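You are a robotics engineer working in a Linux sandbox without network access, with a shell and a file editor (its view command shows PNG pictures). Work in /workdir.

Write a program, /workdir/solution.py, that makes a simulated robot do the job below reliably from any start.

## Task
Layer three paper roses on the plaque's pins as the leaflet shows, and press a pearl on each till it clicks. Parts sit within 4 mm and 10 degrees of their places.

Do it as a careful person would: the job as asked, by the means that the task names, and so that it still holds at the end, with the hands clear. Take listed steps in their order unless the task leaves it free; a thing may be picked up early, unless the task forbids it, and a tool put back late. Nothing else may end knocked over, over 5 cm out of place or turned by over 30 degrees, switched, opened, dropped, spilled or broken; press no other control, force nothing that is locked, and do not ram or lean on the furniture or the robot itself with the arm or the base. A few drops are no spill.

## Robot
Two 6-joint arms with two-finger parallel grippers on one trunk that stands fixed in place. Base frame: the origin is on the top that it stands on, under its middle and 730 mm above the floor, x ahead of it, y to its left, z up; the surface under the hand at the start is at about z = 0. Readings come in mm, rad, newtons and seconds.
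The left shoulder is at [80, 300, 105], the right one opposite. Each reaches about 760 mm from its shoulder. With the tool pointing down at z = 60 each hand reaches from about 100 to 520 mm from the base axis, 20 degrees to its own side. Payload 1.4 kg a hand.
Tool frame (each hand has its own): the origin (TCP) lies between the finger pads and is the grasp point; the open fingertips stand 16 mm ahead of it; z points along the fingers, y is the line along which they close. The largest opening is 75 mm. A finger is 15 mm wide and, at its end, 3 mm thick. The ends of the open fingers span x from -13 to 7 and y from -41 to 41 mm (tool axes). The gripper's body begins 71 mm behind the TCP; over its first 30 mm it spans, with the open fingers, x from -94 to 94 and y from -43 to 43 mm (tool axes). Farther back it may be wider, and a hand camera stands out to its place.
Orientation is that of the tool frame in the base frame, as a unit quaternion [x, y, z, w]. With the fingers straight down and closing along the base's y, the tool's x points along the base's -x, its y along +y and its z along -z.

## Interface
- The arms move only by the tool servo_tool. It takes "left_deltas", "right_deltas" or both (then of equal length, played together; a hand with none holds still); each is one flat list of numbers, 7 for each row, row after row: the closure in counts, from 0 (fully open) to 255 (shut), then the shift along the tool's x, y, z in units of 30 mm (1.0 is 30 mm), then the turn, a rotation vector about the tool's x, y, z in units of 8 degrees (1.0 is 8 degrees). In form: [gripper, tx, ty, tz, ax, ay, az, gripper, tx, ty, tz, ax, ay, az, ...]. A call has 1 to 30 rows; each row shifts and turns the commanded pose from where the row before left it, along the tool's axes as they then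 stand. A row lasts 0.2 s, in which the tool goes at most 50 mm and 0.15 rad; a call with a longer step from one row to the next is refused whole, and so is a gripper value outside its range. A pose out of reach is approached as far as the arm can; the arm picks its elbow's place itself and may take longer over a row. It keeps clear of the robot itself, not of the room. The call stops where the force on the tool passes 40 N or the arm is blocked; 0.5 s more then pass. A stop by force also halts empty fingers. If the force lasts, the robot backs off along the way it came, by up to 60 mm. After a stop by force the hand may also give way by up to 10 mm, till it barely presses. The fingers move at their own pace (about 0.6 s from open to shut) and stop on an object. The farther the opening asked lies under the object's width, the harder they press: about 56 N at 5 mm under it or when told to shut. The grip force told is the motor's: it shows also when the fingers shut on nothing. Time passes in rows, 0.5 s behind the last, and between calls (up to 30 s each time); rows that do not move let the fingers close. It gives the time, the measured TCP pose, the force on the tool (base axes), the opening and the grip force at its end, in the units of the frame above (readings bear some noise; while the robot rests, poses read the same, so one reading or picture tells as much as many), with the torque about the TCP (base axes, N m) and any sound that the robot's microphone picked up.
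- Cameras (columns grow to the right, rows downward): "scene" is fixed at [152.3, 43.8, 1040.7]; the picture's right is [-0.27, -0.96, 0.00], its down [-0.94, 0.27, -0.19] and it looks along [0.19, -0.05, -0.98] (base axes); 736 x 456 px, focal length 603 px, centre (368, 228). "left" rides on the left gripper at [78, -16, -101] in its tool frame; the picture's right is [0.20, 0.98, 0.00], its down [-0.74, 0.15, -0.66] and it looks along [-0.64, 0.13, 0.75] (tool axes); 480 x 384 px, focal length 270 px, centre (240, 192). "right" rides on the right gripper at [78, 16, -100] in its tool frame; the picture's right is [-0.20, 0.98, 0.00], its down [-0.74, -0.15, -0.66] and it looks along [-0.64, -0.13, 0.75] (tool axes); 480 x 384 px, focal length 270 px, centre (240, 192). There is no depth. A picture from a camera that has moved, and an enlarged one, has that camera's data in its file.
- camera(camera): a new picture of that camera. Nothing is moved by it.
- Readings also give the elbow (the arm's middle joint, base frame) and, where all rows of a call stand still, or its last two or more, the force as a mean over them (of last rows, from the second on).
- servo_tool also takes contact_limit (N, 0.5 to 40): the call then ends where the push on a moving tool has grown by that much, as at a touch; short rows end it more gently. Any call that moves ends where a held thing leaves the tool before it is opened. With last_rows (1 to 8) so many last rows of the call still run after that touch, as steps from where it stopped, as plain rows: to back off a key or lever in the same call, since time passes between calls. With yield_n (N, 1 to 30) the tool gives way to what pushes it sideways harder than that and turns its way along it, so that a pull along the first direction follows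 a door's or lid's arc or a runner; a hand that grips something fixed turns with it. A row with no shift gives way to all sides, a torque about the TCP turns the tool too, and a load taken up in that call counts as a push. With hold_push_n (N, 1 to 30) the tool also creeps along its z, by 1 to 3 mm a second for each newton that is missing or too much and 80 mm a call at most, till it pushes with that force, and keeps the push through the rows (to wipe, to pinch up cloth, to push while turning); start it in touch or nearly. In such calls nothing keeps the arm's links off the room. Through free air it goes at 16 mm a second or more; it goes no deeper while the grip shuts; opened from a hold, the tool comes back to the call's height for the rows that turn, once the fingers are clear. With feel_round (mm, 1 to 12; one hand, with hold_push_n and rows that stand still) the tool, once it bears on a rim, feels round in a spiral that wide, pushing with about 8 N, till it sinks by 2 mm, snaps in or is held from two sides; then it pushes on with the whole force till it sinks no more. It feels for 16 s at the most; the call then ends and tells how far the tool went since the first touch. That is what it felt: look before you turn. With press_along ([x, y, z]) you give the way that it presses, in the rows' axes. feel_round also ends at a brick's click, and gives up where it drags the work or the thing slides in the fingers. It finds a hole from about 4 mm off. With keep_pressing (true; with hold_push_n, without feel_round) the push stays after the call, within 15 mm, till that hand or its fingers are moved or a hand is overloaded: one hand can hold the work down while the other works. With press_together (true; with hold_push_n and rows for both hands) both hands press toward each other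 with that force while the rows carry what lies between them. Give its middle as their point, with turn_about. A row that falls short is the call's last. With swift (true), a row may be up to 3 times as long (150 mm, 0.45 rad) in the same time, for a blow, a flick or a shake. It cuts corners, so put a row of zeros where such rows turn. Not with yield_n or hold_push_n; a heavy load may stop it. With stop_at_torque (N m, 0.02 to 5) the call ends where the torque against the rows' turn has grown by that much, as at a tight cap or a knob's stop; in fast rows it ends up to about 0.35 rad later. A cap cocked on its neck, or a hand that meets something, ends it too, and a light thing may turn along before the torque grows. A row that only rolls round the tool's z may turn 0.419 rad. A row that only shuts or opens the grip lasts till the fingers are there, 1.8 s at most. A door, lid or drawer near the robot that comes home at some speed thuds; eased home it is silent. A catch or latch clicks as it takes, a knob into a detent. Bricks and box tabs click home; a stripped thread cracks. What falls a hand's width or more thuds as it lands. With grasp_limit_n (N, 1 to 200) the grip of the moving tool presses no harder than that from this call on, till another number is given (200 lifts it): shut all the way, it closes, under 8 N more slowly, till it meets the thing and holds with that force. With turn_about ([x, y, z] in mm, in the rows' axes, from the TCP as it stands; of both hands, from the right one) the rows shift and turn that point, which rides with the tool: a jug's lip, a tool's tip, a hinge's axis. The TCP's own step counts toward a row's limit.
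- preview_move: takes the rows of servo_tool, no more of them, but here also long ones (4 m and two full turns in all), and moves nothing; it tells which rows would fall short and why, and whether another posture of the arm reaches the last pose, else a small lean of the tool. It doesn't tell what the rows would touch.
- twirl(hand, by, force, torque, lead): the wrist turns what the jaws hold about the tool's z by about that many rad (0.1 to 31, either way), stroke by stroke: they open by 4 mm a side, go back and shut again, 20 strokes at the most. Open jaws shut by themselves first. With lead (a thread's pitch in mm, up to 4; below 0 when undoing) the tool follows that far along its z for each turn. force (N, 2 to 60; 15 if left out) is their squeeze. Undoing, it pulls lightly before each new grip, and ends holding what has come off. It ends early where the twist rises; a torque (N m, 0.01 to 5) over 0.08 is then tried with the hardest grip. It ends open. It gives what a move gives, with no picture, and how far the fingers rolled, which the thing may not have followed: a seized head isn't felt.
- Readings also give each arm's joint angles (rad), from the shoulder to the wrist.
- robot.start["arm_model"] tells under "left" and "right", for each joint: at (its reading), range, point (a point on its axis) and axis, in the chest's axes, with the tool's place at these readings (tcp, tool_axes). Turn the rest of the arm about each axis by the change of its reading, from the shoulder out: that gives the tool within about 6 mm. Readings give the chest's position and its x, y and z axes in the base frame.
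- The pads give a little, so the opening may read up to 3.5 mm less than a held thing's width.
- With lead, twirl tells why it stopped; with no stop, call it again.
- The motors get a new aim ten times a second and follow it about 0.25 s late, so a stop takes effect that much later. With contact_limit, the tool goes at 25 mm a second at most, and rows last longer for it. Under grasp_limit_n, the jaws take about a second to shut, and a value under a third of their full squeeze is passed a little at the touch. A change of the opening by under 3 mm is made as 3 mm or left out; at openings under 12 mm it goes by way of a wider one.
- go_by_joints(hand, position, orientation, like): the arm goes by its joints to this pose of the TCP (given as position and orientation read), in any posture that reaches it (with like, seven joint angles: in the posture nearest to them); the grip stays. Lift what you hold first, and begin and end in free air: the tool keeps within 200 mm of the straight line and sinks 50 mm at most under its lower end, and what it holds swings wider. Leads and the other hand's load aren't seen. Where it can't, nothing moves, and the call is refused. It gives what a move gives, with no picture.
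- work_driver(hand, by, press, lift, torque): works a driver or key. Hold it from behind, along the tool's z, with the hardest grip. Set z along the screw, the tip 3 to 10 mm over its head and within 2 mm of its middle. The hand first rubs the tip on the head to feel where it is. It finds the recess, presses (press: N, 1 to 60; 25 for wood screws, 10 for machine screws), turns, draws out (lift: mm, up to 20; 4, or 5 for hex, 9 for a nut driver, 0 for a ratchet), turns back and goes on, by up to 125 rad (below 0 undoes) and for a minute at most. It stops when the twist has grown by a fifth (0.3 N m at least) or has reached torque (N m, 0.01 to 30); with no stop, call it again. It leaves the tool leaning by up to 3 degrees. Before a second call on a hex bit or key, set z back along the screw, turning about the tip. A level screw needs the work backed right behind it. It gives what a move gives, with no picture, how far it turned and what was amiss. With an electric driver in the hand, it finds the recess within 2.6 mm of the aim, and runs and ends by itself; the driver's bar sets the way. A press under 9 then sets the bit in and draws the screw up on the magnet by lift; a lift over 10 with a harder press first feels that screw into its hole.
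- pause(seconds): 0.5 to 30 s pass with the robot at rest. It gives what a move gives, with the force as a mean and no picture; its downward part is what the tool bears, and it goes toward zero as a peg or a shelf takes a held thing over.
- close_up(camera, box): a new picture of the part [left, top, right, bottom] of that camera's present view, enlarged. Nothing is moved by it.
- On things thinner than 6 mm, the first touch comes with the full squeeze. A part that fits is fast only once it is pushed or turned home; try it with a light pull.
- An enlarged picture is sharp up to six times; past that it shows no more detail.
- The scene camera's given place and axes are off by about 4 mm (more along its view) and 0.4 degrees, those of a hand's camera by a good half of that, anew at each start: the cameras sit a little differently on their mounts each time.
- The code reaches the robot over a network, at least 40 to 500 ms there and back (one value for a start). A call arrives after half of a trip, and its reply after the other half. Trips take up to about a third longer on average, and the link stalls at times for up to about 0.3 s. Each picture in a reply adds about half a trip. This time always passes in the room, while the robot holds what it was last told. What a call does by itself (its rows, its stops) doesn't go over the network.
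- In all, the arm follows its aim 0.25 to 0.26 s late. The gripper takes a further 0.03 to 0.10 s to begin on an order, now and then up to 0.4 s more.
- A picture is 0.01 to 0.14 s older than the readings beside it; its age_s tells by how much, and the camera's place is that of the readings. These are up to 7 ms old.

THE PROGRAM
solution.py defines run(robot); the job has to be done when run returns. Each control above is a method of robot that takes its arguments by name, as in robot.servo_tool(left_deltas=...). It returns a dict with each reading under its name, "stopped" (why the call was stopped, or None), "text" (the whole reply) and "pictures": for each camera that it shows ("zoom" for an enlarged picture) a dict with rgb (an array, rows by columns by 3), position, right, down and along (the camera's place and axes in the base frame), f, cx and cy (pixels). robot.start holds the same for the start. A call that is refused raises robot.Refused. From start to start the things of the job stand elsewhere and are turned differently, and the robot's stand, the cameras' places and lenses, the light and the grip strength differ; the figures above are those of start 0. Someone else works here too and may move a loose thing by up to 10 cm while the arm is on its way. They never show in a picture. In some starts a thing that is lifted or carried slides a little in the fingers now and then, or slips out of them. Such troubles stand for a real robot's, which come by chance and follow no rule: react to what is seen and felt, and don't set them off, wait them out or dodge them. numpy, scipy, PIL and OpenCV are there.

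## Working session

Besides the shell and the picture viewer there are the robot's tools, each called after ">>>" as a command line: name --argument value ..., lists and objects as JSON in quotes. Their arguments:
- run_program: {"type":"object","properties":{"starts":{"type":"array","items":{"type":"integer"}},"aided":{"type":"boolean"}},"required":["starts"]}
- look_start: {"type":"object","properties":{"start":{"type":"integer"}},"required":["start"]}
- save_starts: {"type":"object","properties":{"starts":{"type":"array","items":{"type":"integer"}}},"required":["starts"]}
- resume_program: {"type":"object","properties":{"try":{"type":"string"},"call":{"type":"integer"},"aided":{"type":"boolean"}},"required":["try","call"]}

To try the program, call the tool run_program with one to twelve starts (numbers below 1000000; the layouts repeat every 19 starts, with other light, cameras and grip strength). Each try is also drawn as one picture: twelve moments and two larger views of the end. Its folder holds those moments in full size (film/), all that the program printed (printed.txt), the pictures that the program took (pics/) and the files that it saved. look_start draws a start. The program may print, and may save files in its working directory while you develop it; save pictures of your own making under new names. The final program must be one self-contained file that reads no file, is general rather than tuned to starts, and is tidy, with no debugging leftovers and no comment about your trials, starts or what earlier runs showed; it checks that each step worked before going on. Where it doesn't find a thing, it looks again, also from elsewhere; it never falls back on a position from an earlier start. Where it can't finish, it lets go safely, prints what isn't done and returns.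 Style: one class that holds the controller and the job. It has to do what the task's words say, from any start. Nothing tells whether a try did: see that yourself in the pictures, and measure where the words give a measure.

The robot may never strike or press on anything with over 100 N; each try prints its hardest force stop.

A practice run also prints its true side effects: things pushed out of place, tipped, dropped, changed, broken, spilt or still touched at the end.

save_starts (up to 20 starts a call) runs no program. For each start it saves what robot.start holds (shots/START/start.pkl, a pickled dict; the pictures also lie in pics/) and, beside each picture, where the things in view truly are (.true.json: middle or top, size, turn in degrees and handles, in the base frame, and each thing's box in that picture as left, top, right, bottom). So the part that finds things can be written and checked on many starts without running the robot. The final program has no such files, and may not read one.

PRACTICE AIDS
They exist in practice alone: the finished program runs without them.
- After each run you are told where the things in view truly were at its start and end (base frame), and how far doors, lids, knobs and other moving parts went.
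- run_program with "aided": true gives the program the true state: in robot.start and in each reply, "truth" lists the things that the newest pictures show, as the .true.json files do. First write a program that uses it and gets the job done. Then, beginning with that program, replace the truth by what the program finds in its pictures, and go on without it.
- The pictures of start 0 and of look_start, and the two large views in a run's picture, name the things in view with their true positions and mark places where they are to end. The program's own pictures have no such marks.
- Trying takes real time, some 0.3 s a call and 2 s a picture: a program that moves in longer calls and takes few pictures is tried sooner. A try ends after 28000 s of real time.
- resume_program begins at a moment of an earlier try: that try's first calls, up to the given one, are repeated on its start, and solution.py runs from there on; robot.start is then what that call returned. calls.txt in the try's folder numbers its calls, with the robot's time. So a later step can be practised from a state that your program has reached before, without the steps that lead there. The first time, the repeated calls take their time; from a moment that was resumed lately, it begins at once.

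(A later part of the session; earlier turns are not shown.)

View /workdir/tmp/a.png

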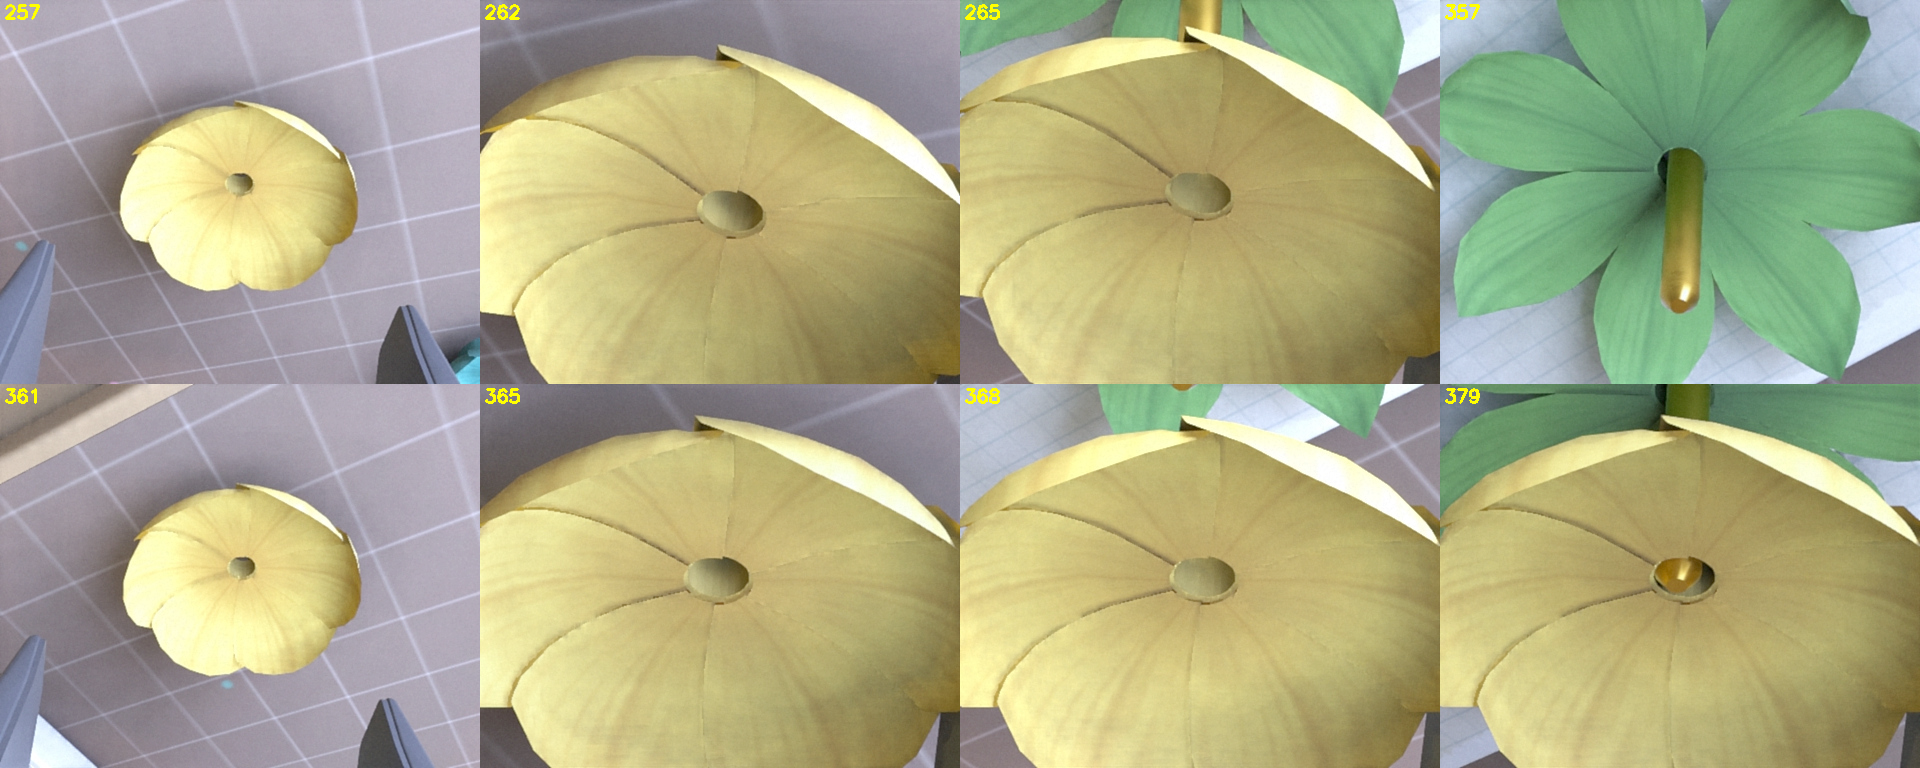

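```bash
cd /workdir && cat build.sh && wc -l src/*.py && cat src/a_head.py src/b_arm.py
```

```text
cd /workdir; cat src/[a-y]_*.py > core.py
  206 src/a_head.py
  225 src/b_arm.py
  280 src/c_see.py
   18 src/d_hole.py
  223 src/d_parts.py
  144 src/e_plan.py
   79 src/f_round.py
  179 src/g_hold.py
   85 src/h_job.py
   10 src/y_tmp.py
 1449 total
"""Layer three paper roses on the plaque's pins and press a pearl on each.

The hand cameras find their true place from the grid of the mat, which corrects the soft arms.
Lengths are in mm and angles in rad, in a frame that is tied to the mat's grid.
"""
from types import SimpleNamespace as Record

import cv2
import numpy as np
from scipy import ndimage
from scipy.spatial.transform import Rotation

SIDES = ("left", "right")
UP = np.array([0.0, 0.0, 1.0])

# The mat, the plaque and its pins (in the plaque's frame, from left to right).
MAT_TOP, GRID = 9.0, 20.0
MAT_HALF = np.array([160.0, 380.0])
PLAQUE_EDGE, PLAQUE_TOP, PIN_TOP = 22.15, 23.0, 53.0
PLAQUE_HALF = np.array([62.0, 114.85])
PINS = np.array([[12.0, 72.0], [24.0, 0.0], [12.0, -72.0]])
# The leaflet stands behind the mat and leans back: its foot from the mat's middle, half its width, its slope.
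LEAFLET_FOOT, LEAFLET_HALF, LEAFLET_SLOPE = 186.0, 215.0, 0.36

# The leaflet's recipe: the kinds in their order, and the roses' colours from left to right.
STEPS = ("leaf", "large", "medium", "small", "pearl")
ROSES = ("pink", "yellow", "teal")
KINDS_OF_COLOUR = dict(green=STEPS[:1], pink=STEPS[1:4], teal=STEPS[1:4], yellow=STEPS[1:], white=STEPS[4:])
# Outlines of the parts (radius, height above the base), and their widths between the pads.
PROFILES = dict(leaf=((12, 0), (12, 4.5), (29.5, 8)), large=((10.5, 0), (10.5, 4.5), (19, 7.2), (23.3, 12)),
                medium=((9, 0), (9, 4.5), (14.7, 7.2), (17.5, 13.2)), small=((7.5, 0), (7.5, 4.5), (10.2, 7.5), (11.8, 13.4)),
                pearl=((6.25, 0), (6.25, 7.5), (7, 13.2), (5.9, 16), (3.6, 17.5), (0.5, 18)))
WIDTHS = dict(leaf=58.0, large=47.0, medium=36.0, small=25.0, pearl=14.0)
# The tilts, in degrees, in which a part can rest on level ground.
RESTS = dict(leaf=(0, 180), large=(0, 180), medium=(0, 180), small=(0, 61, 180), pearl=(0, 90))
SQUEEZE = dict(leaf=4, large=4, medium=4, small=4, pearl=20)
# Up to this lean of the tool, in degrees, its camera still sees the hole of a held part.
HOLE_IN_VIEW = dict(leaf=24, large=20, medium=12, small=4, pearl=12)
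NAMES = dict(leaf="leaf layer", large="large petal layer", medium="medium petal layer", small="small petal layer", pearl="pearl")
# Heights above a part's base: its middle, a layer's hub, the next layer's base, a pearl's sleeve and its top.
MIDDLE, HUB, PITCH, SLEEVE, PEARL = 7.0, 4.5, 5.5, 7.5, 18.0
HOLE = 2.55

# The gripper, in its tool frame: straight pieces of one finger's outline, with sample counts.
TIP = 16.0
FINGER_OUTLINE = (((-7.0, -0.1, 14.3), (-46.7, 2.1, -29.8), 14), ((5.7, 2.5, 16.4), (6.0, 7.0, -8.1), 10),
                  ((6.2, 8.8, -15.2), (6.3, 19.8, -41.6), 12), ((6.7, 2.1, 13.9), (4.1, 2.6, 17.8), 4),
                  ((4.8, 0.3, 16.0), (-2.4, 0.2, 15.8), 5))
FULL_OPENING, SPARE_OPENING = 75.0, 14.0
LEANS = np.radians([-36, -32, -28, -22, -15, -8, 0, 4, 8, 12, 16, 20, 24, 28, 32, 36])
FLIP_LEANS = np.radians([-60, -52, -44, 44, 52, 60])
CLEAR_HEIGHT = 80.0
# The hand's camera, in the tool frame, must keep this far from its own arm's foot and shoulder.
CAMERA, CAMERA_ROOM, SHOULDER_HEIGHT = (78.0, 0.0, -101.0), 90.0, 105.0
# Where each hand looks first: distance from its arm's foot, degrees to its own side, height, lean.
FIRST_LOOKS = ((360, -20, 115, 0), (370, -45, 115, 0), (210, -65, 115, -8), (140, -35, 110, -10), (140, 25, 125, -5), (250, 15, 135, 0))

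# How far a joint trails its aim through friction, before anything is learnt.
FRICTION = np.array([0.006, 0.023, 0.019, 0.015, 0.012, 0.015])
FRICTION_BIAS = np.array([0.0, -0.005, 0.002, -0.001, 0.0, 0.0])
# Spread of the arm's errors: joint zeros, sag, play, base place, camera mount, local remainder.
ERROR_SPREAD = np.r_[[0.012, 0.015, 0.025, 0.04, 0.03, 0.05], [1e-6, 0.006, 0.015, 0.02, 0.008, 1e-6], [0.0008] * 6,
                     [40.0, 40.0, 2.5], [0.7] * 3, [0.003] * 3, [0.7] * 3, [0.003] * 3]
ERROR_MEAN = np.r_[[0, -0.01, 0, 0, 0, 0], [0, 0.012, 0, 0.05, 0.005, 0],
                   [-0.003, -0.0015, -0.0005, -0.001, -0.002, -0.001], [0] * 15]


def frame(rotation=None, position=(0.0, 0.0, 0.0)):
    pose = np.eye(4)
    if rotation is not None:
        pose[:3, :3] = rotation
    pose[:3, 3] = position
    return pose


def turn(vector):
    return cv2.Rodrigues(np.asarray(vector, float))[0]


def turn_vector(rotation):
    return Rotation.from_matrix(rotation).as_rotvec()


def inverse(pose):
    return frame(pose[:3, :3].T, -pose[:3, :3].T @ pose[:3, 3])


def carry(pose, points):
    return np.asarray(points, float) @ pose[:3, :3].T + pose[:3, 3]


def difference(pose, other):
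    """The shift and the turn, in outer axes, that lead from other to pose."""
    return np.r_[pose[:3, 3] - other[:3, 3], turn_vector(pose[:3, :3] @ other[:3, :3].T)]


def nudged(pose, step):
    return frame(turn(step[3:6]) @ pose[:3, :3], pose[:3, 3] + step[:3])


def unit(vectors):
    return vectors / np.linalg.norm(vectors, axis=-1, keepdims=True)


def square_up(matrix):
    left, _, right = np.linalg.svd(np.asarray(matrix, float))
    return left @ right


def attitude(heading, lean):
    """Tool orientation with the camera behind the fingers, which lean from straight down toward the heading."""
    return turn([0, 0, heading]) @ turn([0, -lean, 0]) @ np.diag([-1.0, 1.0, -1.0])


def pose_with(rotation, place, point=(0.0, 0.0, TIP)):
    """Tool pose that brings a point of the tool, by default between the fingertips, to a place."""
    return frame(rotation, place - rotation @ point)


def circle(radius, count=48):
    angle = np.arange(count) * 2 * np.pi / count
    return radius * np.c_[np.cos(angle), np.sin(angle), np.zeros(count)]


def box_distance(offsets, half):
    """Distance of points from the edge of a centred rectangle; below zero inside."""
    beyond = abs(offsets) - half
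    return np.linalg.norm(np.maximum(beyond, 0), axis=-1) + np.minimum(beyond.max(-1), 0)


def standing(axes):
    """Rotations that tip the z axis over to these directions."""
    hinge = np.cross(UP, axes + np.array([1e-9, 0, 0]))
    angle = np.arccos(np.clip(axes[..., 2:], -1, 1))
    return Rotation.from_rotvec(unit(hinge) * angle).as_matrix()


def skin(kind):
    """Points all over a part's hull, from its middle, and their normals, as long as their share of the area."""
    corners = np.array([(0, 0), *PROFILES[kind], (0, PROFILES[kind][-1][1])], float)
    spacing, points, normals = 0.9 + WIDTHS[kind] / 25, [], []
    for first, last in zip(corners, corners[1:]):
        outward, upward = last - first
        area = np.pi * (first[0] + last[0]) * np.hypot(outward, upward)
        index = np.arange(int(area / spacing ** 2) + 1) + 0.5
        share = index / len(index)
        if outward:
            share = (np.sqrt(first[0] ** 2 + share * (last[0] ** 2 - first[0] ** 2)) - first[0]) / outward
        spokes = np.c_[np.cos(2.4 * index), np.sin(2.4 * index), 0 * index]
        points.append((first[0] + share * outward)[:, None] * spokes + np.outer(first[1] + share * upward - MIDDLE, UP))
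        normals.append(unit(upward * spokes - outward * UP) * area / len(index))
    return np.vstack(points), np.vstack(normals)


def project(view, points, pose=None):
    local = carry(inverse(view.pose if pose is None else pose), points)
    return local[..., :2] / np.maximum(local[..., 2:], 1.0) * view.focal + view.centre


def rays(view, pixels, pose=None):
    flat = (np.asarray(pixels, float) - view.centre) / view.focal
    return np.concatenate([flat, np.ones(flat.shape[:-1] + (1,))], -1) @ (view.pose if pose is None else pose)[:3, :3].T


def on_level(view, pixels, height):
    ray = rays(view, pixels)
    return view.pose[:3, 3] + ray * (height - view.pose[2, 3]) / np.minimum(ray[..., 2:], -1e-3)


def sample(image, pixels):
    """The image's values at any array of pixel places; zero outside."""
    flat = np.asarray(pixels, np.float32).reshape(-1, 2)
    padded = np.zeros(((len(flat) // 1024 + 1) * 1024, 2), np.float32)
    padded[:len(flat)] = flat
    values = cv2.remap(image, padded.reshape(-1, 1024, 2), None, cv2.INTER_LINEAR)
    return values.reshape((-1,) + image.shape[2:])[:len(flat)].reshape(np.shape(pixels)[:-1] + image.shape[2:])


def widened(mask, radius):
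    return cv2.distanceTransform((~mask).astype(np.uint8), cv2.DIST_L2, 5) <= radius


def opened(mask, radius):
    """What is left of a mask where a disc of this radius fits into it."""
    return widened(~widened(~mask, radius), radius) & mask


def slopes(view, blur):
    """Gradients of brightness and of two hues, along the columns and along the rows."""
    level = np.log(view.rgb.astype(np.float32) + 10)
    level = np.dstack([level.mean(2), level[..., 0] - level[..., 2], level[..., 0] - level[..., 1]])
    return [ndimage.gaussian_filter(level, (blur, blur, 0), order=order) for order in ((0, 1, 0), (1, 0, 0))]


def edge_strength(gradients, pixels, normals):
    across = sample(gradients[0], pixels) * normals[..., :1] + sample(gradients[1], pixels) * normals[..., 1:]
    return np.linalg.norm(across, axis=-1)


def outline(view, points, tangents, pose=None):
    """Pixels of points on a curve, and the curve's normals there."""
    pixels = project(view, points, pose)
    along = unit(project(view, points + 0.01 * unit(tangents), pose) - pixels + 1e-9)
    return pixels, along[..., ::-1] * [1, -1]


class RoseJob:
    # ---------------------------------------------------------------- the arms

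    def new_hand(self, side):
        start = self.robot.start
        model, real = start["arm_model"][side], [0, 1, 3, 4, 5, 6]
        chest = np.array(start["chest position"])
        hand = Record(side=side, zero=np.array(model["at"])[real], limits=np.array(model["range"])[real],
                      points=np.array(model["point"])[real] + chest, axes=unit(np.array(model["axis"])[real]),
                      rest=frame(square_up(np.transpose(model["tool_axes"])), model["tcp"] + chest),
                      errors=ERROR_MEAN.copy(), doubt=np.diag(ERROR_SPREAD ** 2),
                      friction=np.array([-FRICTION, FRICTION]) + FRICTION_BIAS, play=np.zeros(6), stuck=np.zeros(6), grip=0, load=None,
                      mat_colour=np.array([120.0, 100.0, 100.0]), knows_mat=False, parked=False, adrift=False)
        hand.joints = self.joints_of(hand, start)
        hand.aim = hand.joints.copy()
        hand.opening = start[side + "_opening"]
        hand.mount = inverse(self.chain(hand, hand.joints)[0]) @ self.view_of(start["pictures"][side]).pose
        hand.told_mount = hand.mount
        return hand

    @staticmethod
    def chain(hand, joints):
        """Pose of the tool at these joint angles, and its Jacobian."""
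        rotation, shift = np.eye(3), np.zeros(3)
        points, axes = np.empty((6, 3)), np.empty((6, 3))
        for index, (axis, point, angle) in enumerate(zip(hand.axes, hand.points, joints - hand.zero)):
            points[index], axes[index] = rotation @ point + shift, rotation @ axis
            rotation = rotation @ turn(axis * angle)
            shift = points[index] - rotation @ point
        pose = frame(rotation, shift) @ hand.rest
        return pose, np.vstack([np.cross(axes, pose[:3, 3] - points).T, axes.T])

    def joints_of(self, hand, reply):
        """Joint angles of a reply, sharpened by its finer reading of the tool's place."""
        joints = np.delete(reply[hand.side + "_joint angles"], 2)
        pose, jacobian = self.chain(hand, joints)
        lever = jacobian[:3]
        miss = reply[hand.side + "_position"] - pose[:3, 3]
        return joints + lever.T @ np.linalg.solve(lever @ lever.T + 1e4 * np.eye(3), miss)

    def bending(self, hand, joints):
        """How the joint errors (zeros, sag under weight, play) add to the joint angles."""
        pose, jacobian = self.chain(hand, joints)
        weight = -(jacobian[2] + np.cross(jacobian[3:].T, pose[:3, :3] @ [-40, 0, -130])[:, 2]) / 400
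        return np.hstack([np.eye(6), np.diag(weight), np.diag(hand.play)])

    def tool(self, hand, joints=None):
        """True pose of the tool, as far as the arm's errors are known."""
        joints = hand.joints if joints is None else joints
        pose = self.chain(hand, joints + self.bending(hand, joints) @ hand.errors[:18])[0]
        return nudged(pose, hand.errors[27:] + np.r_[hand.errors[18:21], 0, 0, 0])

    def camera(self, hand):
        """True pose of the hand's camera, and how it depends on the arm's errors."""
        tool = self.tool(hand)
        pose = tool @ nudged(hand.mount, hand.errors[21:27])
        swing = np.eye(6)
        swing[:3, 3:] = np.cross(pose[:3, 3] - tool[:3, 3], np.eye(3))
        joints = swing @ self.chain(hand, hand.joints)[1] @ self.bending(hand, hand.joints)
        return pose, np.hstack([joints, np.eye(6)[:, :3], np.kron(np.eye(2), tool[:3, :3]), swing])

    def learn(self, hand, pose, certainty):
        """Kalman update of the arm's errors from a camera pose with its information matrix."""
        before, doubt = hand.errors.copy(), hand.doubt
        for _ in range(3):
            expected, effect = self.camera(hand)
            gain = doubt @ effect.T @ np.linalg.solve(certainty @ effect @ doubt @ effect.T + np.eye(6), certainty)
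            hand.errors = before + gain @ (difference(pose, expected) + effect @ (hand.errors - before))
        hand.doubt = doubt - gain @ effect @ doubt

    def reach(self, hand, pose, margin=0.06):
        """Joint readings at which the tool truly has this pose; None if it is out of reach."""
        goal = nudged(pose, -hand.errors[27:] - np.r_[hand.errors[18:21], 0, 0, 0])
        camera = carry(goal, CAMERA) - np.r_[hand.points[0, :2], SHOULDER_HEIGHT]
        if np.linalg.norm(np.maximum(camera, (-np.inf, -np.inf, 0))) < CAMERA_ROOM:
            return None
        outward = goal[:2, 3] - hand.points[0, :2]
        bearing = np.arctan2(outward[1], outward[0])
        roll = (np.arctan2(-goal[0, 1], goal[1, 1]) - bearing + np.pi) % (2 * np.pi) - np.pi
        joints = np.array([-bearing, 0.3, 1.5, 1.0, np.pi / 2, roll])
        for _ in range(14):
            now, jacobian = self.chain(hand, joints)
            step = np.linalg.lstsq(jacobian, difference(goal, now), rcond=None)[0]
            joints = joints + step / max(1.0, abs(step).max() / 0.5)
            if abs(step).max() < 1e-3:
                joints = joints - self.bending(hand, joints - hand.errors[:6]) @ hand.errors[:18]
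                inside = (joints > hand.limits[:, 0] + margin) & (joints < hand.limits[:, 1] - margin)
                return joints if inside.all() and joints[2] > 0.35 else None
        return None

    def reach_leaning(self, hand, pose):
        """Like reach, but the tool leans outward about its fingertips as far as it must."""
        tips = carry(pose, [0, 0, TIP])
        axis = np.cross(unit(np.r_[tips[:2] - hand.points[0, :2], 0]), UP)
        for lean in np.radians([0, 1, 2, 4, 6, 9, 12, 16, 20, 25, 30, 36]):
            joints = self.reach(hand, pose_with(turn(axis * lean) @ pose[:3, :3], tips), 0.04)
            if joints is not None:
                return joints
        return None

    # ---------------------------------------------------------------- moving

    def note(self, reply):
        """Take over a reply's readings."""
        for hand in self.hands.values():
            joints = self.joints_of(hand, reply)
            moved = np.linalg.norm(joints - hand.joints)
            if moved > 0.003:
                fade = np.r_[np.ones(27), np.full(6, np.exp(-0.05 - moved / 0.4))]
                hand.errors = hand.errors * fade
                hand.doubt = hand.doubt * np.outer(fade, fade) + np.diag(ERROR_SPREAD ** 2 * (1 - fade ** 2))
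            hand.joints, hand.opening = joints, reply[hand.side + "_opening"]
        self.has_clicked |= any(sound in str(reply.get("heard")) for sound in ("snap", "click"))
        return reply

    def rows_to(self, hand, aim):
        """Rows that take the commanded pose on to a joint aim."""
        step = inverse(self.chain(hand, hand.aim)[0]) @ self.chain(hand, aim)[0]
        shift, twist = step[:3, 3], turn_vector(step[:3, :3])
        if np.linalg.norm(shift) > 48 or np.linalg.norm(twist) > 0.145:
            return self.rows_to(hand, (hand.aim + aim) / 2) + self.rows_to(hand, aim)
        hand.aim = np.array(aim)
        return [[hand.grip, *(shift / 30), *(twist / np.radians(8))]]

    def play_aims(self, hand, aims, **options):
        """Send joint aims to the arm, one row or more for each."""
        rows = [row for aim in aims for row in self.rows_to(hand, aim)]
        was_adrift, hand.adrift = hand.adrift, True
        for first in range(0, len(rows), 30):
            deltas = np.round(rows[first:first + 30], 7).ravel().tolist()
            reply = self.note(self.robot.servo_tool(**{hand.side + "_deltas": deltas}, **options))
            if reply["stopped"] or "out of reach" in reply["text"]:
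                raise RuntimeError(reply["stopped"] or "the arm can't get there")
        hand.adrift = was_adrift
        if hand.load and hand.opening < hand.load.width - 5:
            raise RuntimeError("the part has slipped out of the fingers")

    def regain(self, hand):
        """After a move that was cut short, lift the tool, and make its commanded pose known by commanding it outright."""
        hand.aim = hand.joints
        self.go(hand, [self.raised(self.tool(hand), CLEAR_HEIGHT + 10)], 15)
        pose = self.chain(hand, hand.aim)[0]
        self.note(self.robot.go_by_joints(hand=hand.side, position=pose[:3, 3].tolist(), like=np.insert(hand.aim, 2, 0).tolist(),
                                          orientation=Rotation.from_matrix(pose[:3, :3]).as_quat().tolist()))
        hand.adrift = False

    def follow(self, hand, path):
        """Lead the joints along a path, aiming ahead of each by its friction, and leave them slack at its end."""
        start, aims = hand.joints, []
        place, sense = start.copy(), np.zeros(6)
        middle, half = hand.friction.mean(0), np.diff(hand.friction, axis=0)[0] / 2
        for joints in path:
            moving = abs(joints - place) > 0.0008
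            sense = np.where(moving, np.sign(joints - place), sense)
            place = np.where(moving, joints, place)
            aims.append(place + middle + sense * half + hand.stuck * (hand.stuck * sense > 0))
        aims = np.clip(aims + aims[-1:] * 2 + [place + middle], *(hand.limits + [0.002, -0.002]).T)
        self.play_aims(hand, aims)
        if abs(hand.joints - place).max() > 0.15:
            hand.adrift = True
            raise RuntimeError("the arm hasn't followed")
        went = hand.joints - start
        stayed = (abs(went) < 0.0012) & (abs(place - start) < 0.02)
        hand.stuck = np.where(stayed, np.clip(hand.stuck * (hand.stuck * sense >= 0) + 0.15 * sense * FRICTION,
                                              -0.6 * FRICTION, 0.6 * FRICTION), 0)
        for index in np.flatnonzero(sense * ~stayed):
            lag = np.clip(sense[index] * (aims[-2, index] - hand.joints[index]), 0.4 * FRICTION[index], 1.7 * FRICTION[index])
            side = int(sense[index] > 0)
            hand.friction[side, index] += 0.25 * (sense[index] * lag - hand.friction[side, index])
        hand.play = np.where(sense * ~stayed != 0, sense, hand.play)

    def leg(self, hand, start, end, step=30.0):
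        """Joint path that takes the tool straight from start to end, easing in and out."""
        first, last = self.chain(hand, start)[0], self.chain(hand, end)[0]
        length = max(np.linalg.norm(last[:3, 3] - first[:3, 3]) / step, abs(end - start).max() / 0.12)
        share = np.linspace(0, 1, int(1.3 * length) + 3)[1:]
        base = hand.points[0, :2]
        nearest = min(np.linalg.norm(first[:2, 3] - base), np.linalg.norm(last[:2, 3] - base), 280)
        path = []
        for part in share - 0.6 * np.sin(2 * np.pi * share) / (2 * np.pi):
            joints = start + part * (end - start)
            goal = first[:3, 3] + part * (last[:3, 3] - first[:3, 3])
            goal[:2] = base + (goal[:2] - base) * max(1.0, nearest / np.linalg.norm(goal[:2] - base))
            for _ in range(3):
                pose, jacobian = self.chain(hand, joints)
                spread = np.array([[1, 0, 0, 0, 0, 0], [0, 1, 0, -1, 0, 0], [0, 0, 1, -1, 0, 0]], float).T
                if joints[3] > hand.limits[3, 1] - 0.06:
                    spread[3] = 0
                joints = joints + spread @ np.linalg.solve(jacobian[:3] @ spread, goal - pose[:3, 3])
                joints = np.clip(joints, hand.limits[:, 0] + 0.05, hand.limits[:, 1] - 0.05)
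            path.append(joints)
        return path[:-1] + [end]

    def go(self, hand, poses, step=30.0):
        """Take the tool straight through these true poses."""
        path = [hand.joints]
        for pose in poses:
            joints = self.reach_leaning(hand, pose)
            if joints is None:
                raise RuntimeError("a pose is out of reach")
            path += self.leg(hand, path[-1], joints, step)
        self.follow(hand, path[1:])

    def shift(self, hand, point, by):
        """Shift a point that rides with the tool a little, by the shoulder and two wrist joints alone."""
        tool, jacobian = self.tool(hand), self.chain(hand, hand.joints)[1]
        lever = jacobian[:3] + np.cross(jacobian[3:].T, point - tool[:3, 3]).T
        change = np.zeros(6)
        change[[1, 3, 4]] = np.linalg.solve(lever[:, [1, 3, 4]], by)
        change[abs(change) * np.linalg.norm(lever, axis=0) < [1, 0.7, 1, 0.25, 0.25, 1]] = 0
        self.follow(hand, [hand.joints + change])

    def bear_down(self, hand, most, is_through):
        """Press straight down, harder and harder, by aiming up to so many mm too deep; then ease off."""
        slack, lever = hand.aim, self.chain(hand, hand.joints)[1][2]
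        for excess in np.arange(10.0, most + 1, 4.0):
            self.play_aims(hand, [slack - excess * lever / (lever @ lever)] * 3)
            if is_through():
                break
        self.play_aims(hand, [slack] * 2)

    def set_grip(self, hand, opening, rows=1, **options):
        hand.grip = int(round(np.clip(255 * (1 - opening / FULL_OPENING), 0, 255)))
        self.play_aims(hand, [hand.aim] * rows, **options)
```

```bash
cd /workdir && cat src/c_see.py src/d_hole.py
```

```text
    # ---------------------------------------------------------------- the cameras' true places

    @staticmethod
    def view_of(picture):
        pose = frame(square_up(np.transpose([picture["right"], picture["down"], picture["along"]])), picture["position"])
        return Record(rgb=np.asarray(picture["rgb"]), focal=picture["f"], pose=pose,
                      centre=np.array([picture["cx"], picture["cy"]]) - 0.5)

    def look(self, hand):
        """A picture from the hand, with the camera's true pose."""
        view = self.view_of(self.robot.camera(camera=hand.side)["pictures"][hand.side])
        pose, jacobian = self.chain(hand, hand.joints)
        hand.joints = hand.joints + np.linalg.solve(jacobian, difference(view.pose @ inverse(hand.told_mount), pose))
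        self.locate(hand, view)
        return view

    def enlarge(self, hand, view, point, radius):
        """An enlarged picture round a point of the view that the hand still has."""
        size = np.array(view.rgb.shape[1::-1], float)
        half = size / size[1] * max(radius * view.focal / np.linalg.norm(point - view.pose[:3, 3]), size[1] / 12)
        middle = np.clip(project(view, point), half, size - half)
        box = np.r_[middle - half, middle + half].round().tolist()
        close = self.view_of(self.robot.close_up(camera=hand.side, box=box)["pictures"]["zoom"])
        close.pose, close.side = view.pose, hand.side
        close.scale = close.focal / np.linalg.norm(point - view.pose[:3, 3])
        close.free = self.free_of_gripper(hand, close)
        left, top, right, bottom = map(int, box)
        gain = np.median(close.rgb, (0, 1)) / np.median(view.rgb[top:bottom, left:right], (0, 1))
        close.mat_colour = view.mat_colour * gain
        return close

    @staticmethod
    def finger_outline(opening):
        points, tangents = [], []
        for sign in (-1, 1):
            for first, last, count in FINGER_OUTLINE:
                ends = (np.array([first, last]) + [0, opening / 2, 0]) * [1, sign, 1]
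                points.append(np.linspace(ends[0], ends[1], count))
                tangents.append(np.tile(ends[1] - ends[0], (count, 1)))
        return np.vstack(points), np.vstack(tangents)

    def fit_mount(self, hand, views):
        """Find where the camera sits on the gripper from the outline of the open fingers."""
        view, told = views[0], hand.mount
        gradients = [slopes(each, 1.2) for each in views]
        points, tangents = self.finger_outline(FULL_OPENING)

        def strength(pixels, normals):
            return np.mean([np.minimum(edge_strength(each, pixels, normals), 0.12) for each in gradients], 0)

        shifts = np.mgrid[-7:7.1:0.5, -7:7.1:0.5, -12:12.1:1.0].reshape(3, -1).T @ told[:3, :3].T
        score = strength(project(view, points - shifts[:, None], told), outline(view, points, tangents, told)[1])
        change = np.r_[shifts[np.minimum(score, 0.05).mean(1).argmax()], 0, 0, 0]
        for span in (2.5, 1.5, 1.2, 1.2):
            pixels, normals = outline(view, points, tangents, nudged(told, change))
            offsets = np.linspace(-span, span, 31)
            found = strength(pixels[:, None] + offsets[:, None] * normals[:, None], normals[:, None])
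            miss = (found ** 6) @ offsets / ((found ** 6).sum(1) + 1e-15)
            weight = np.minimum(found.max(1) / 0.05, 1) / (1 + (2 * miss / span) ** 2) / 0.4 ** 2
            effect = np.transpose([((project(view, points, nudged(told, change + 1e-4 * each)) - pixels) * normals).sum(1)
                                   for each in np.eye(6)]) / 1e-4
            prior = np.diag([1 / 4.0 ** 2] * 3 + [1 / 0.003 ** 2] * 3)
            change += np.linalg.solve((effect.T * weight) @ effect + prior, (effect.T * weight) @ miss - prior @ change)
        hand.mount = nudged(told, change)

    @staticmethod
    def free_of_gripper(hand, view):
        """1 where the view shows the room, 0 on its own gripper and at its border."""
        finger = np.array([(7, 0, 16), (7, 3, 16), (-6, 0, 16), (-6, 3, 16), (7, 8, -12), (-30, 0, -12), (7, 0, -12)])
        root = np.array([(7, 8, -12), (-30, 0, -12), (7, 0, -12), (8, 28, -55), (-75, 0, -62), (10, -1, -70), (8, 30, -70)])
        shapes = [(shape + [0, hand.opening / 2, 0]) * [1, sign, 1] for shape in (finger, root) for sign in (-1, 1)]
        shapes.append(np.array([(x, y, z) for x in (-60, 8) for y in (-60, 60) for z in (-68, -90)]))
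        free = np.zeros(view.rgb.shape[:2], np.float32)
        free[1:-1, 1:-1] = 1
        for shape in shapes:
            cv2.fillConvexPoly(free, cv2.convexHull(project(view, shape, hand.mount).round().astype(np.int32)), 0)
        return cv2.erode(free, np.ones((5, 5), np.uint8))

    @staticmethod
    def grid_pieces(view):
        """Straight pieces of the mat's light lines: their ends, the axis that they cross, and their lengths."""
        rgb = view.rgb.astype(np.float32)
        level = np.log(rgb.mean(2) + 8)
        du, dv, duu, duv, dvv = (ndimage.gaussian_filter(level, 1.1, order=order)
                                 for order in ((0, 1), (1, 0), (0, 2), (1, 1), (2, 0)))
        bend = (duu + dvv) / 2 - np.hypot((duu - dvv) / 2, duv)
        angle = np.arctan2(-2 * duv, dvv - duu) / 2
        normal = np.dstack([np.cos(angle), np.sin(angle)])
        offset = -(du * normal[..., 0] + dv * normal[..., 1]) / np.minimum(bend, -1e-6)
        red, green, blue = np.moveaxis(cv2.GaussianBlur(rgb, (0, 0), 2.0), 2, 0)
        ridge = (bend < -0.006) & (abs(duu + dvv - bend) < -0.45 * bend) & (abs(offset) * abs(normal).max(2) < 0.6)
        ridge &= (red > 0.98 * green) & (red < 1.5 * green) & (blue > 0.8 * green) & (blue < 1.12 * red)
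        ridge[:3] = ridge[-3:] = ridge[:, :3] = ridge[:, -3:] = False
        rows, columns = np.nonzero(ridge)
        pixels = np.c_[columns, rows] + normal[ridge] * offset[ridge][:, None]
        run = abs(on_level(view, pixels + normal[ridge][:, ::-1] * [1, -1], MAT_TOP) - on_level(view, pixels, MAT_TOP))
        pieces = []
        for axis in (0, 1):
            chosen = (run[:, axis] < 0.58 * run[:, 1 - axis]) & (rays(view, pixels)[:, 2] < -0.2)
            mask = np.zeros(ridge.shape, np.uint8)
            mask[rows[chosen], columns[chosen]] = 1
            count, labels = cv2.connectedComponents(mask)
            label, own = labels[rows[chosen], columns[chosen]], pixels[chosen]
            size = np.maximum(np.bincount(label, minlength=count), 1)
            middle = np.transpose([np.bincount(label, each, count) / size for each in own.T])
            u, v = (own - middle[label]).T
            uu, uv, vv = (np.bincount(label, each, count) / size for each in (u * u, u * v, v * v))
            long = (uu + vv) / 2 + np.hypot((uu - vv) / 2, uv)
            slant = np.arctan2(2 * uv, uu - vv) / 2
            half = np.c_[np.cos(slant), np.sin(slant)] * np.sqrt(long)[:, None]
            straight = (size >= 7) & (uu + vv - long < 0.35 ** 2)
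            pieces.append(np.c_[middle - half, middle + half, np.full(count, axis), np.minimum(size, 40)][straight])
        pieces = np.vstack(pieces)
        return pieces[:, :4].reshape(-1, 2, 2), pieces[:, 4].astype(int), pieces[:, 5]

    @staticmethod
    def rough_grid_pose(view, ends, axis, size):
        """Camera pose from the grid alone, but for whole cells sideways."""
        pose = view.pose.copy()
        along = np.eye(3)[1 - axis]
        for tolerance in (0.1, 0.07, 0.05, 0.03, 0.02, 0.015, 0.01, 0.01):
            sight = rays(view, ends, pose)
            plane = unit(np.cross(sight[:, 0], sight[:, 1]))
            miss, effect = (plane * along).sum(1), np.cross(plane, along)
            weight = size ** 2 / (1 + (miss / tolerance) ** 2) ** 2
            pose[:3, :3] = turn(-np.linalg.solve((effect.T * weight) @ effect + np.eye(3),
                                                 (effect.T * weight) @ miss)) @ pose[:3, :3]
        sight = rays(view, ends.mean(1), pose)
        spread = sight[:, :2] / np.maximum(-sight[:, 2:], 0.05)
        weight = size * (abs(miss) < 0.04) / (1 + (spread ** 2).sum(1))
        heights = pose[2, 3] - MAT_TOP + np.arange(-25, 25, 0.5)
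        waves = np.exp(2j * np.pi * heights[:, None] * spread[np.arange(len(axis)), axis] / GRID)
        phases = np.transpose([waves @ (weight * (axis == each)) for each in (0, 1)])
        best = abs(phases).sum(1).argmax()
        place = -np.angle(phases[best]) * GRID / (2 * np.pi)
        pose[:3, 3] = *(place + np.round((pose[:2, 3] - place) / GRID) * GRID), heights[best] + MAT_TOP
        return pose

    @staticmethod
    def fit_grid(view, ends, axis, size, pose, prior):
        """Refine a camera pose on the grid: the pose, its information matrix and the pieces that fit."""
        pixels, axis, size = ends.reshape(-1, 2), np.repeat(axis, 2), np.repeat(size, 2)
        index, expected = np.arange(len(axis)), view.pose
        for tolerance in (6, 4, 3, 2, 1.5, 1, 0.7, 0.5, 0.4, 0.4):
            sight = rays(view, pixels, pose)
            fall = np.minimum(sight[:, 2], -0.05)
            depth = (MAT_TOP - pose[2, 3]) / fall
            slide = np.eye(3)[axis] - np.outer(sight[index, axis] / fall, UP)
            scale = view.focal / depth / np.linalg.norm(slide, axis=1)
            miss = ((pose[axis, 3] + sight[index, axis] * depth + GRID / 2) % GRID - GRID / 2) * scale
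            effect = np.c_[slide, np.cross(sight * depth[:, None], slide)] * scale[:, None]
            weight = size / 20 / (1 + (miss / tolerance) ** 2) ** 2 / max(0.3, tolerance / 2) ** 2
            certainty = (effect.T * weight) @ effect
            pose = nudged(pose, -np.linalg.solve(certainty + prior,
                                                 (effect.T * weight) @ miss + prior @ difference(pose, expected)))
        return pose, certainty, (abs(miss) < 0.7).reshape(-1, 2).all(1)

    def locate(self, hand, view):
        """Give a hand's view its true pose, and learn the arm's errors from it."""
        view.pose, effect = self.camera(hand)
        view.side, view.opening, view.on_grid = hand.side, hand.opening, np.zeros((0, 2))
        view.free = self.free_of_gripper(hand, view)
        ends, axis, size = self.grid_pieces(view)
        useful = sample(view.free, ends.mean(1)) > 0.99
        if hand.knows_mat:
            useful &= box_distance(on_level(view, ends.mean(1), MAT_TOP)[:, :2] - self.mat, MAT_HALF) < 0
        ends, axis, size = ends[useful], axis[useful], size[useful]
        doubt = effect @ hand.doubt @ effect.T
        for roughly in (False, True)[int(np.trace(doubt[:3, :3]) > 3.0 ** 2):] if len(axis) >= 10 else ():
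            start = self.rough_grid_pose(view, ends, axis, size) if roughly else view.pose
            prior = np.linalg.inv(doubt) / (100 if roughly else 1)
            pose, _, fits = self.fit_grid(view, ends, axis, size, start, prior)
            places = on_level(view, ends.mean(1), MAT_TOP)[:, :2]
            near = np.linalg.norm(places - places[:, None], axis=2) < 1.5 * GRID
            gridded = (near @ (size * fits) > 0.6 * (near @ size)) & (near @ (fits & (axis == 0))) & (near @ (fits & (axis == 1)))
            if (gridded & fits).sum() >= (30 if roughly else 10) and size[gridded].sum() > 0.25 * size.sum():
                pose, certainty, fits = self.fit_grid(view, ends[gridded], axis[gridded], size[gridded], pose, prior)
                if roughly:
                    pose[:2, 3] -= self.whole_cells(difference(pose, view.pose), doubt)
                self.learn(hand, pose, certainty)
                view.pose = self.camera(hand)[0]
                lines = on_level(view, ends[gridded][fits].mean(1), MAT_TOP)
                view.on_grid = lines[:, :2]
                hand.mat_colour = np.median(sample(view.rgb, project(view, lines + [5, 5, 0])), 0)
                break
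        view.mat_colour = hand.mat_colour

    @staticmethod
    def whole_cells(miss, doubt):
        """By how many whole cells a grid pose is off, judged by how the arm's errors hang together."""
        likely = doubt[:2, 2:] @ np.linalg.solve(doubt[2:, 2:], miss[2:])
        return np.round((miss[:2] - likely) / GRID) * GRID

    # ---------------------------------------------------------------- the plaque

    def plaque_frame(self, place=None):
        x, y, angle = self.plaque if place is None else place
        return frame(turn([0, 0, angle]), (x, y, 0))

    def pin(self, index):
        return carry(self.plaque_frame(), [*PINS[index], PIN_TOP])

    def plaque_outline(self, view):
        """Points, in the plaque's frame, where the view sees its top edge right against the mat, and outward normals."""
        eye = carry(inverse(self.plaque_frame()), view.pose[:3, 3])
        points, normals = [np.zeros((0, 3))], [np.zeros((0, 3))]
        for axis in (0, 1):
            for sign in (-1, 1):
                if sign * eye[axis] < PLAQUE_HALF[axis] + 4:
                    run = np.arange(4 - PLAQUE_HALF[1 - axis], PLAQUE_HALF[1 - axis] - 3, 3.0)
                    edge = np.full((len(run), 3), PLAQUE_EDGE)
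                    edge[:, axis], edge[:, 1 - axis] = sign * PLAQUE_HALF[axis], run
                    points.append(edge)
                    normals.append(np.tile(sign * np.eye(3)[axis], (len(run), 1)))
        return np.vstack(points), np.vstack(normals)

    def find_plaque(self, views):
        """Rough place of the plaque: the white rectangle in the views, seen from above."""
        cell, corner = 2.0, np.array([60.0, -400.0])
        places = np.dstack([*np.moveaxis(np.moveaxis(np.mgrid[:260, :400], 0, 2) * cell + corner, 2, 0),
                            np.full((260, 400), PLAQUE_TOP)])
        vote = np.zeros(places.shape[:2], np.float32)
        for view in views:
            pixels = project(view, places)
            white = (sample(view.rgb, pixels) / view.mat_colour).min(2) > 1.4
            vote += (2 * white - 1) * (sample(view.free, pixels) > 0.99)
        best = (0.0, None)
        for angle in np.radians(np.arange(-45, 46, 1.5)):
            local = abs(np.moveaxis(np.mgrid[-75:76, -75:76], 0, 2) * cell @ turn([0, 0, angle])[:2, :2]) - PLAQUE_HALF
            shape = np.where(local.max(2) < 0, 1.0, np.where(local.max(2) < 14, -2.0, 0.0)).astype(np.float32)
            score = cv2.filter2D(np.sign(vote), -1, shape, borderType=cv2.BORDER_CONSTANT)
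            if score.max() > best[0]:
                best = score.max(), np.r_[np.array(np.unravel_index(score.argmax(), score.shape)) * cell + corner, angle]
        return best[1] if best[0] * cell ** 2 > 0.3 * 4 * PLAQUE_HALF.prod() else None

    def track_plaque(self, view):
        """Refine the plaque's place, together with the camera's, on its edges; False if they aren't there."""
        hand = self.hands[view.side]
        effect = self.camera(hand)[1]
        prior = np.zeros((9, 9))
        prior[:6, :6] = np.linalg.inv(effect @ hand.doubt @ effect.T)
        prior[6:, 6:] = np.diag([1 / 3.0 ** 2, 1 / 3.0 ** 2, 1 / 0.03 ** 2])
        points, outward = self.plaque_outline(view)
        level = ndimage.gaussian_filter(view.rgb.min(2).astype(np.float32), 0.7)
        change = np.zeros(9)

        def pixels_of(change, shift=0.0):
            places = carry(self.plaque_frame(self.plaque + change[6:]), points + shift * outward)
            return project(view, places, nudged(view.pose, change))

        free = sample(view.free, pixels_of(change)) > 0.99
        for span in (9.0, 5.0, 2.5, 2.0):
            pixels = pixels_of(change)
            normals = outline(view, carry(self.plaque_frame(), points), np.cross(UP, outward) @ self.plaque_frame()[:3, :3].T)[1]
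            normals *= np.sign(((pixels_of(change, 0.5) - pixels) * normals).sum(1))[:, None]
            offsets = np.arange(-span, span + 0.01, 0.25)
            line = pixels[:, None] + offsets[:, None] * normals[:, None]
            inner, outer = sample(level, line - 0.7 * normals[:, None]), sample(level, line + 0.7 * normals[:, None])
            drop = np.maximum(inner - outer, 0)
            best = drop.argmax(1)
            sharp = drop * (abs(offsets - offsets[best][:, None]) <= 1.0)
            miss = sharp ** 3 @ offsets / ((sharp ** 3).sum(1) + 1e-9)
            edge = pixels + miss[:, None] * normals
            found = free & (sample(level, edge - 2 * normals) > 1.45 * sample(level, edge + 2 * normals) + 4)
            found &= (best > 0) & (best < len(offsets) - 1)
            effect = np.transpose([((pixels_of(change + 1e-4 * each) - pixels) * normals).sum(1) for each in np.eye(9)]) / 1e-4
            step = np.zeros(9)
            for tolerance in (span, span / 2, span / 4):
                weight = found / (1 + ((miss - effect @ step) / tolerance) ** 2) ** 2 / 0.6 ** 2
                step = np.linalg.solve((effect.T * weight) @ effect + prior, (effect.T * weight) @ miss - prior @ change)
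            change += step
        fits = found & (abs(miss - effect @ step) < 0.8)
        view.plaque_fit = [int((fits & (outward[:, axis] != 0)).sum()) for axis in (0, 1)], int(free.sum())
        unmoved = np.linalg.norm(change[6:] * [1, 1, 100]) < 1.0
        if (min(view.plaque_fit[0]) < 6 and not unmoved) or fits.sum() < max(15, 0.35 * free.sum()):
            return False
        self.plaque = self.plaque + change[6:]
        self.learn(hand, nudged(view.pose, change), np.diag([1e4] * 3 + [1e8] * 3))
        view.pose = self.camera(hand)[0]
        return True
    def find_mark(self, close, kind, base, axis, span):
        """Pixel of a part's base, found within span of base by a layer's hole or a pearl's sleeve, and how clear that is."""
        spokes = circle(1) @ standing(axis).T
        points = base + HOLE * spokes + HUB * axis
        if kind == "pearl":
            sight = close.pose[:3, 3] - base
            spokes = spokes[spokes @ unit(sight - (sight @ axis) * axis) > 0.4]
            points = base + PROFILES[kind][0][0] * np.vstack([spokes, spokes]) + np.repeat([0, SLEEVE], len(spokes))[:, None] * axis
            spokes = np.vstack([spokes, spokes])
        pixels, normals = outline(close, points, np.cross(axis, spokes))
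        gradients = slopes(close, 1.3)
        best, usual = np.zeros(2), None
        for width, step in ((span * close.scale, 1.0), (1.5, 0.1)):
            shifts = best + np.mgrid[-width:width + 0.01:step, -width:width + 0.01:step].reshape(2, -1).T
            score = np.sqrt(edge_strength(gradients, pixels + shifts[:, None], normals)).mean(1)
            best, usual = shifts[score.argmax()], usual or np.median(score)
        return project(close, base) + best, score.max() / usual
```

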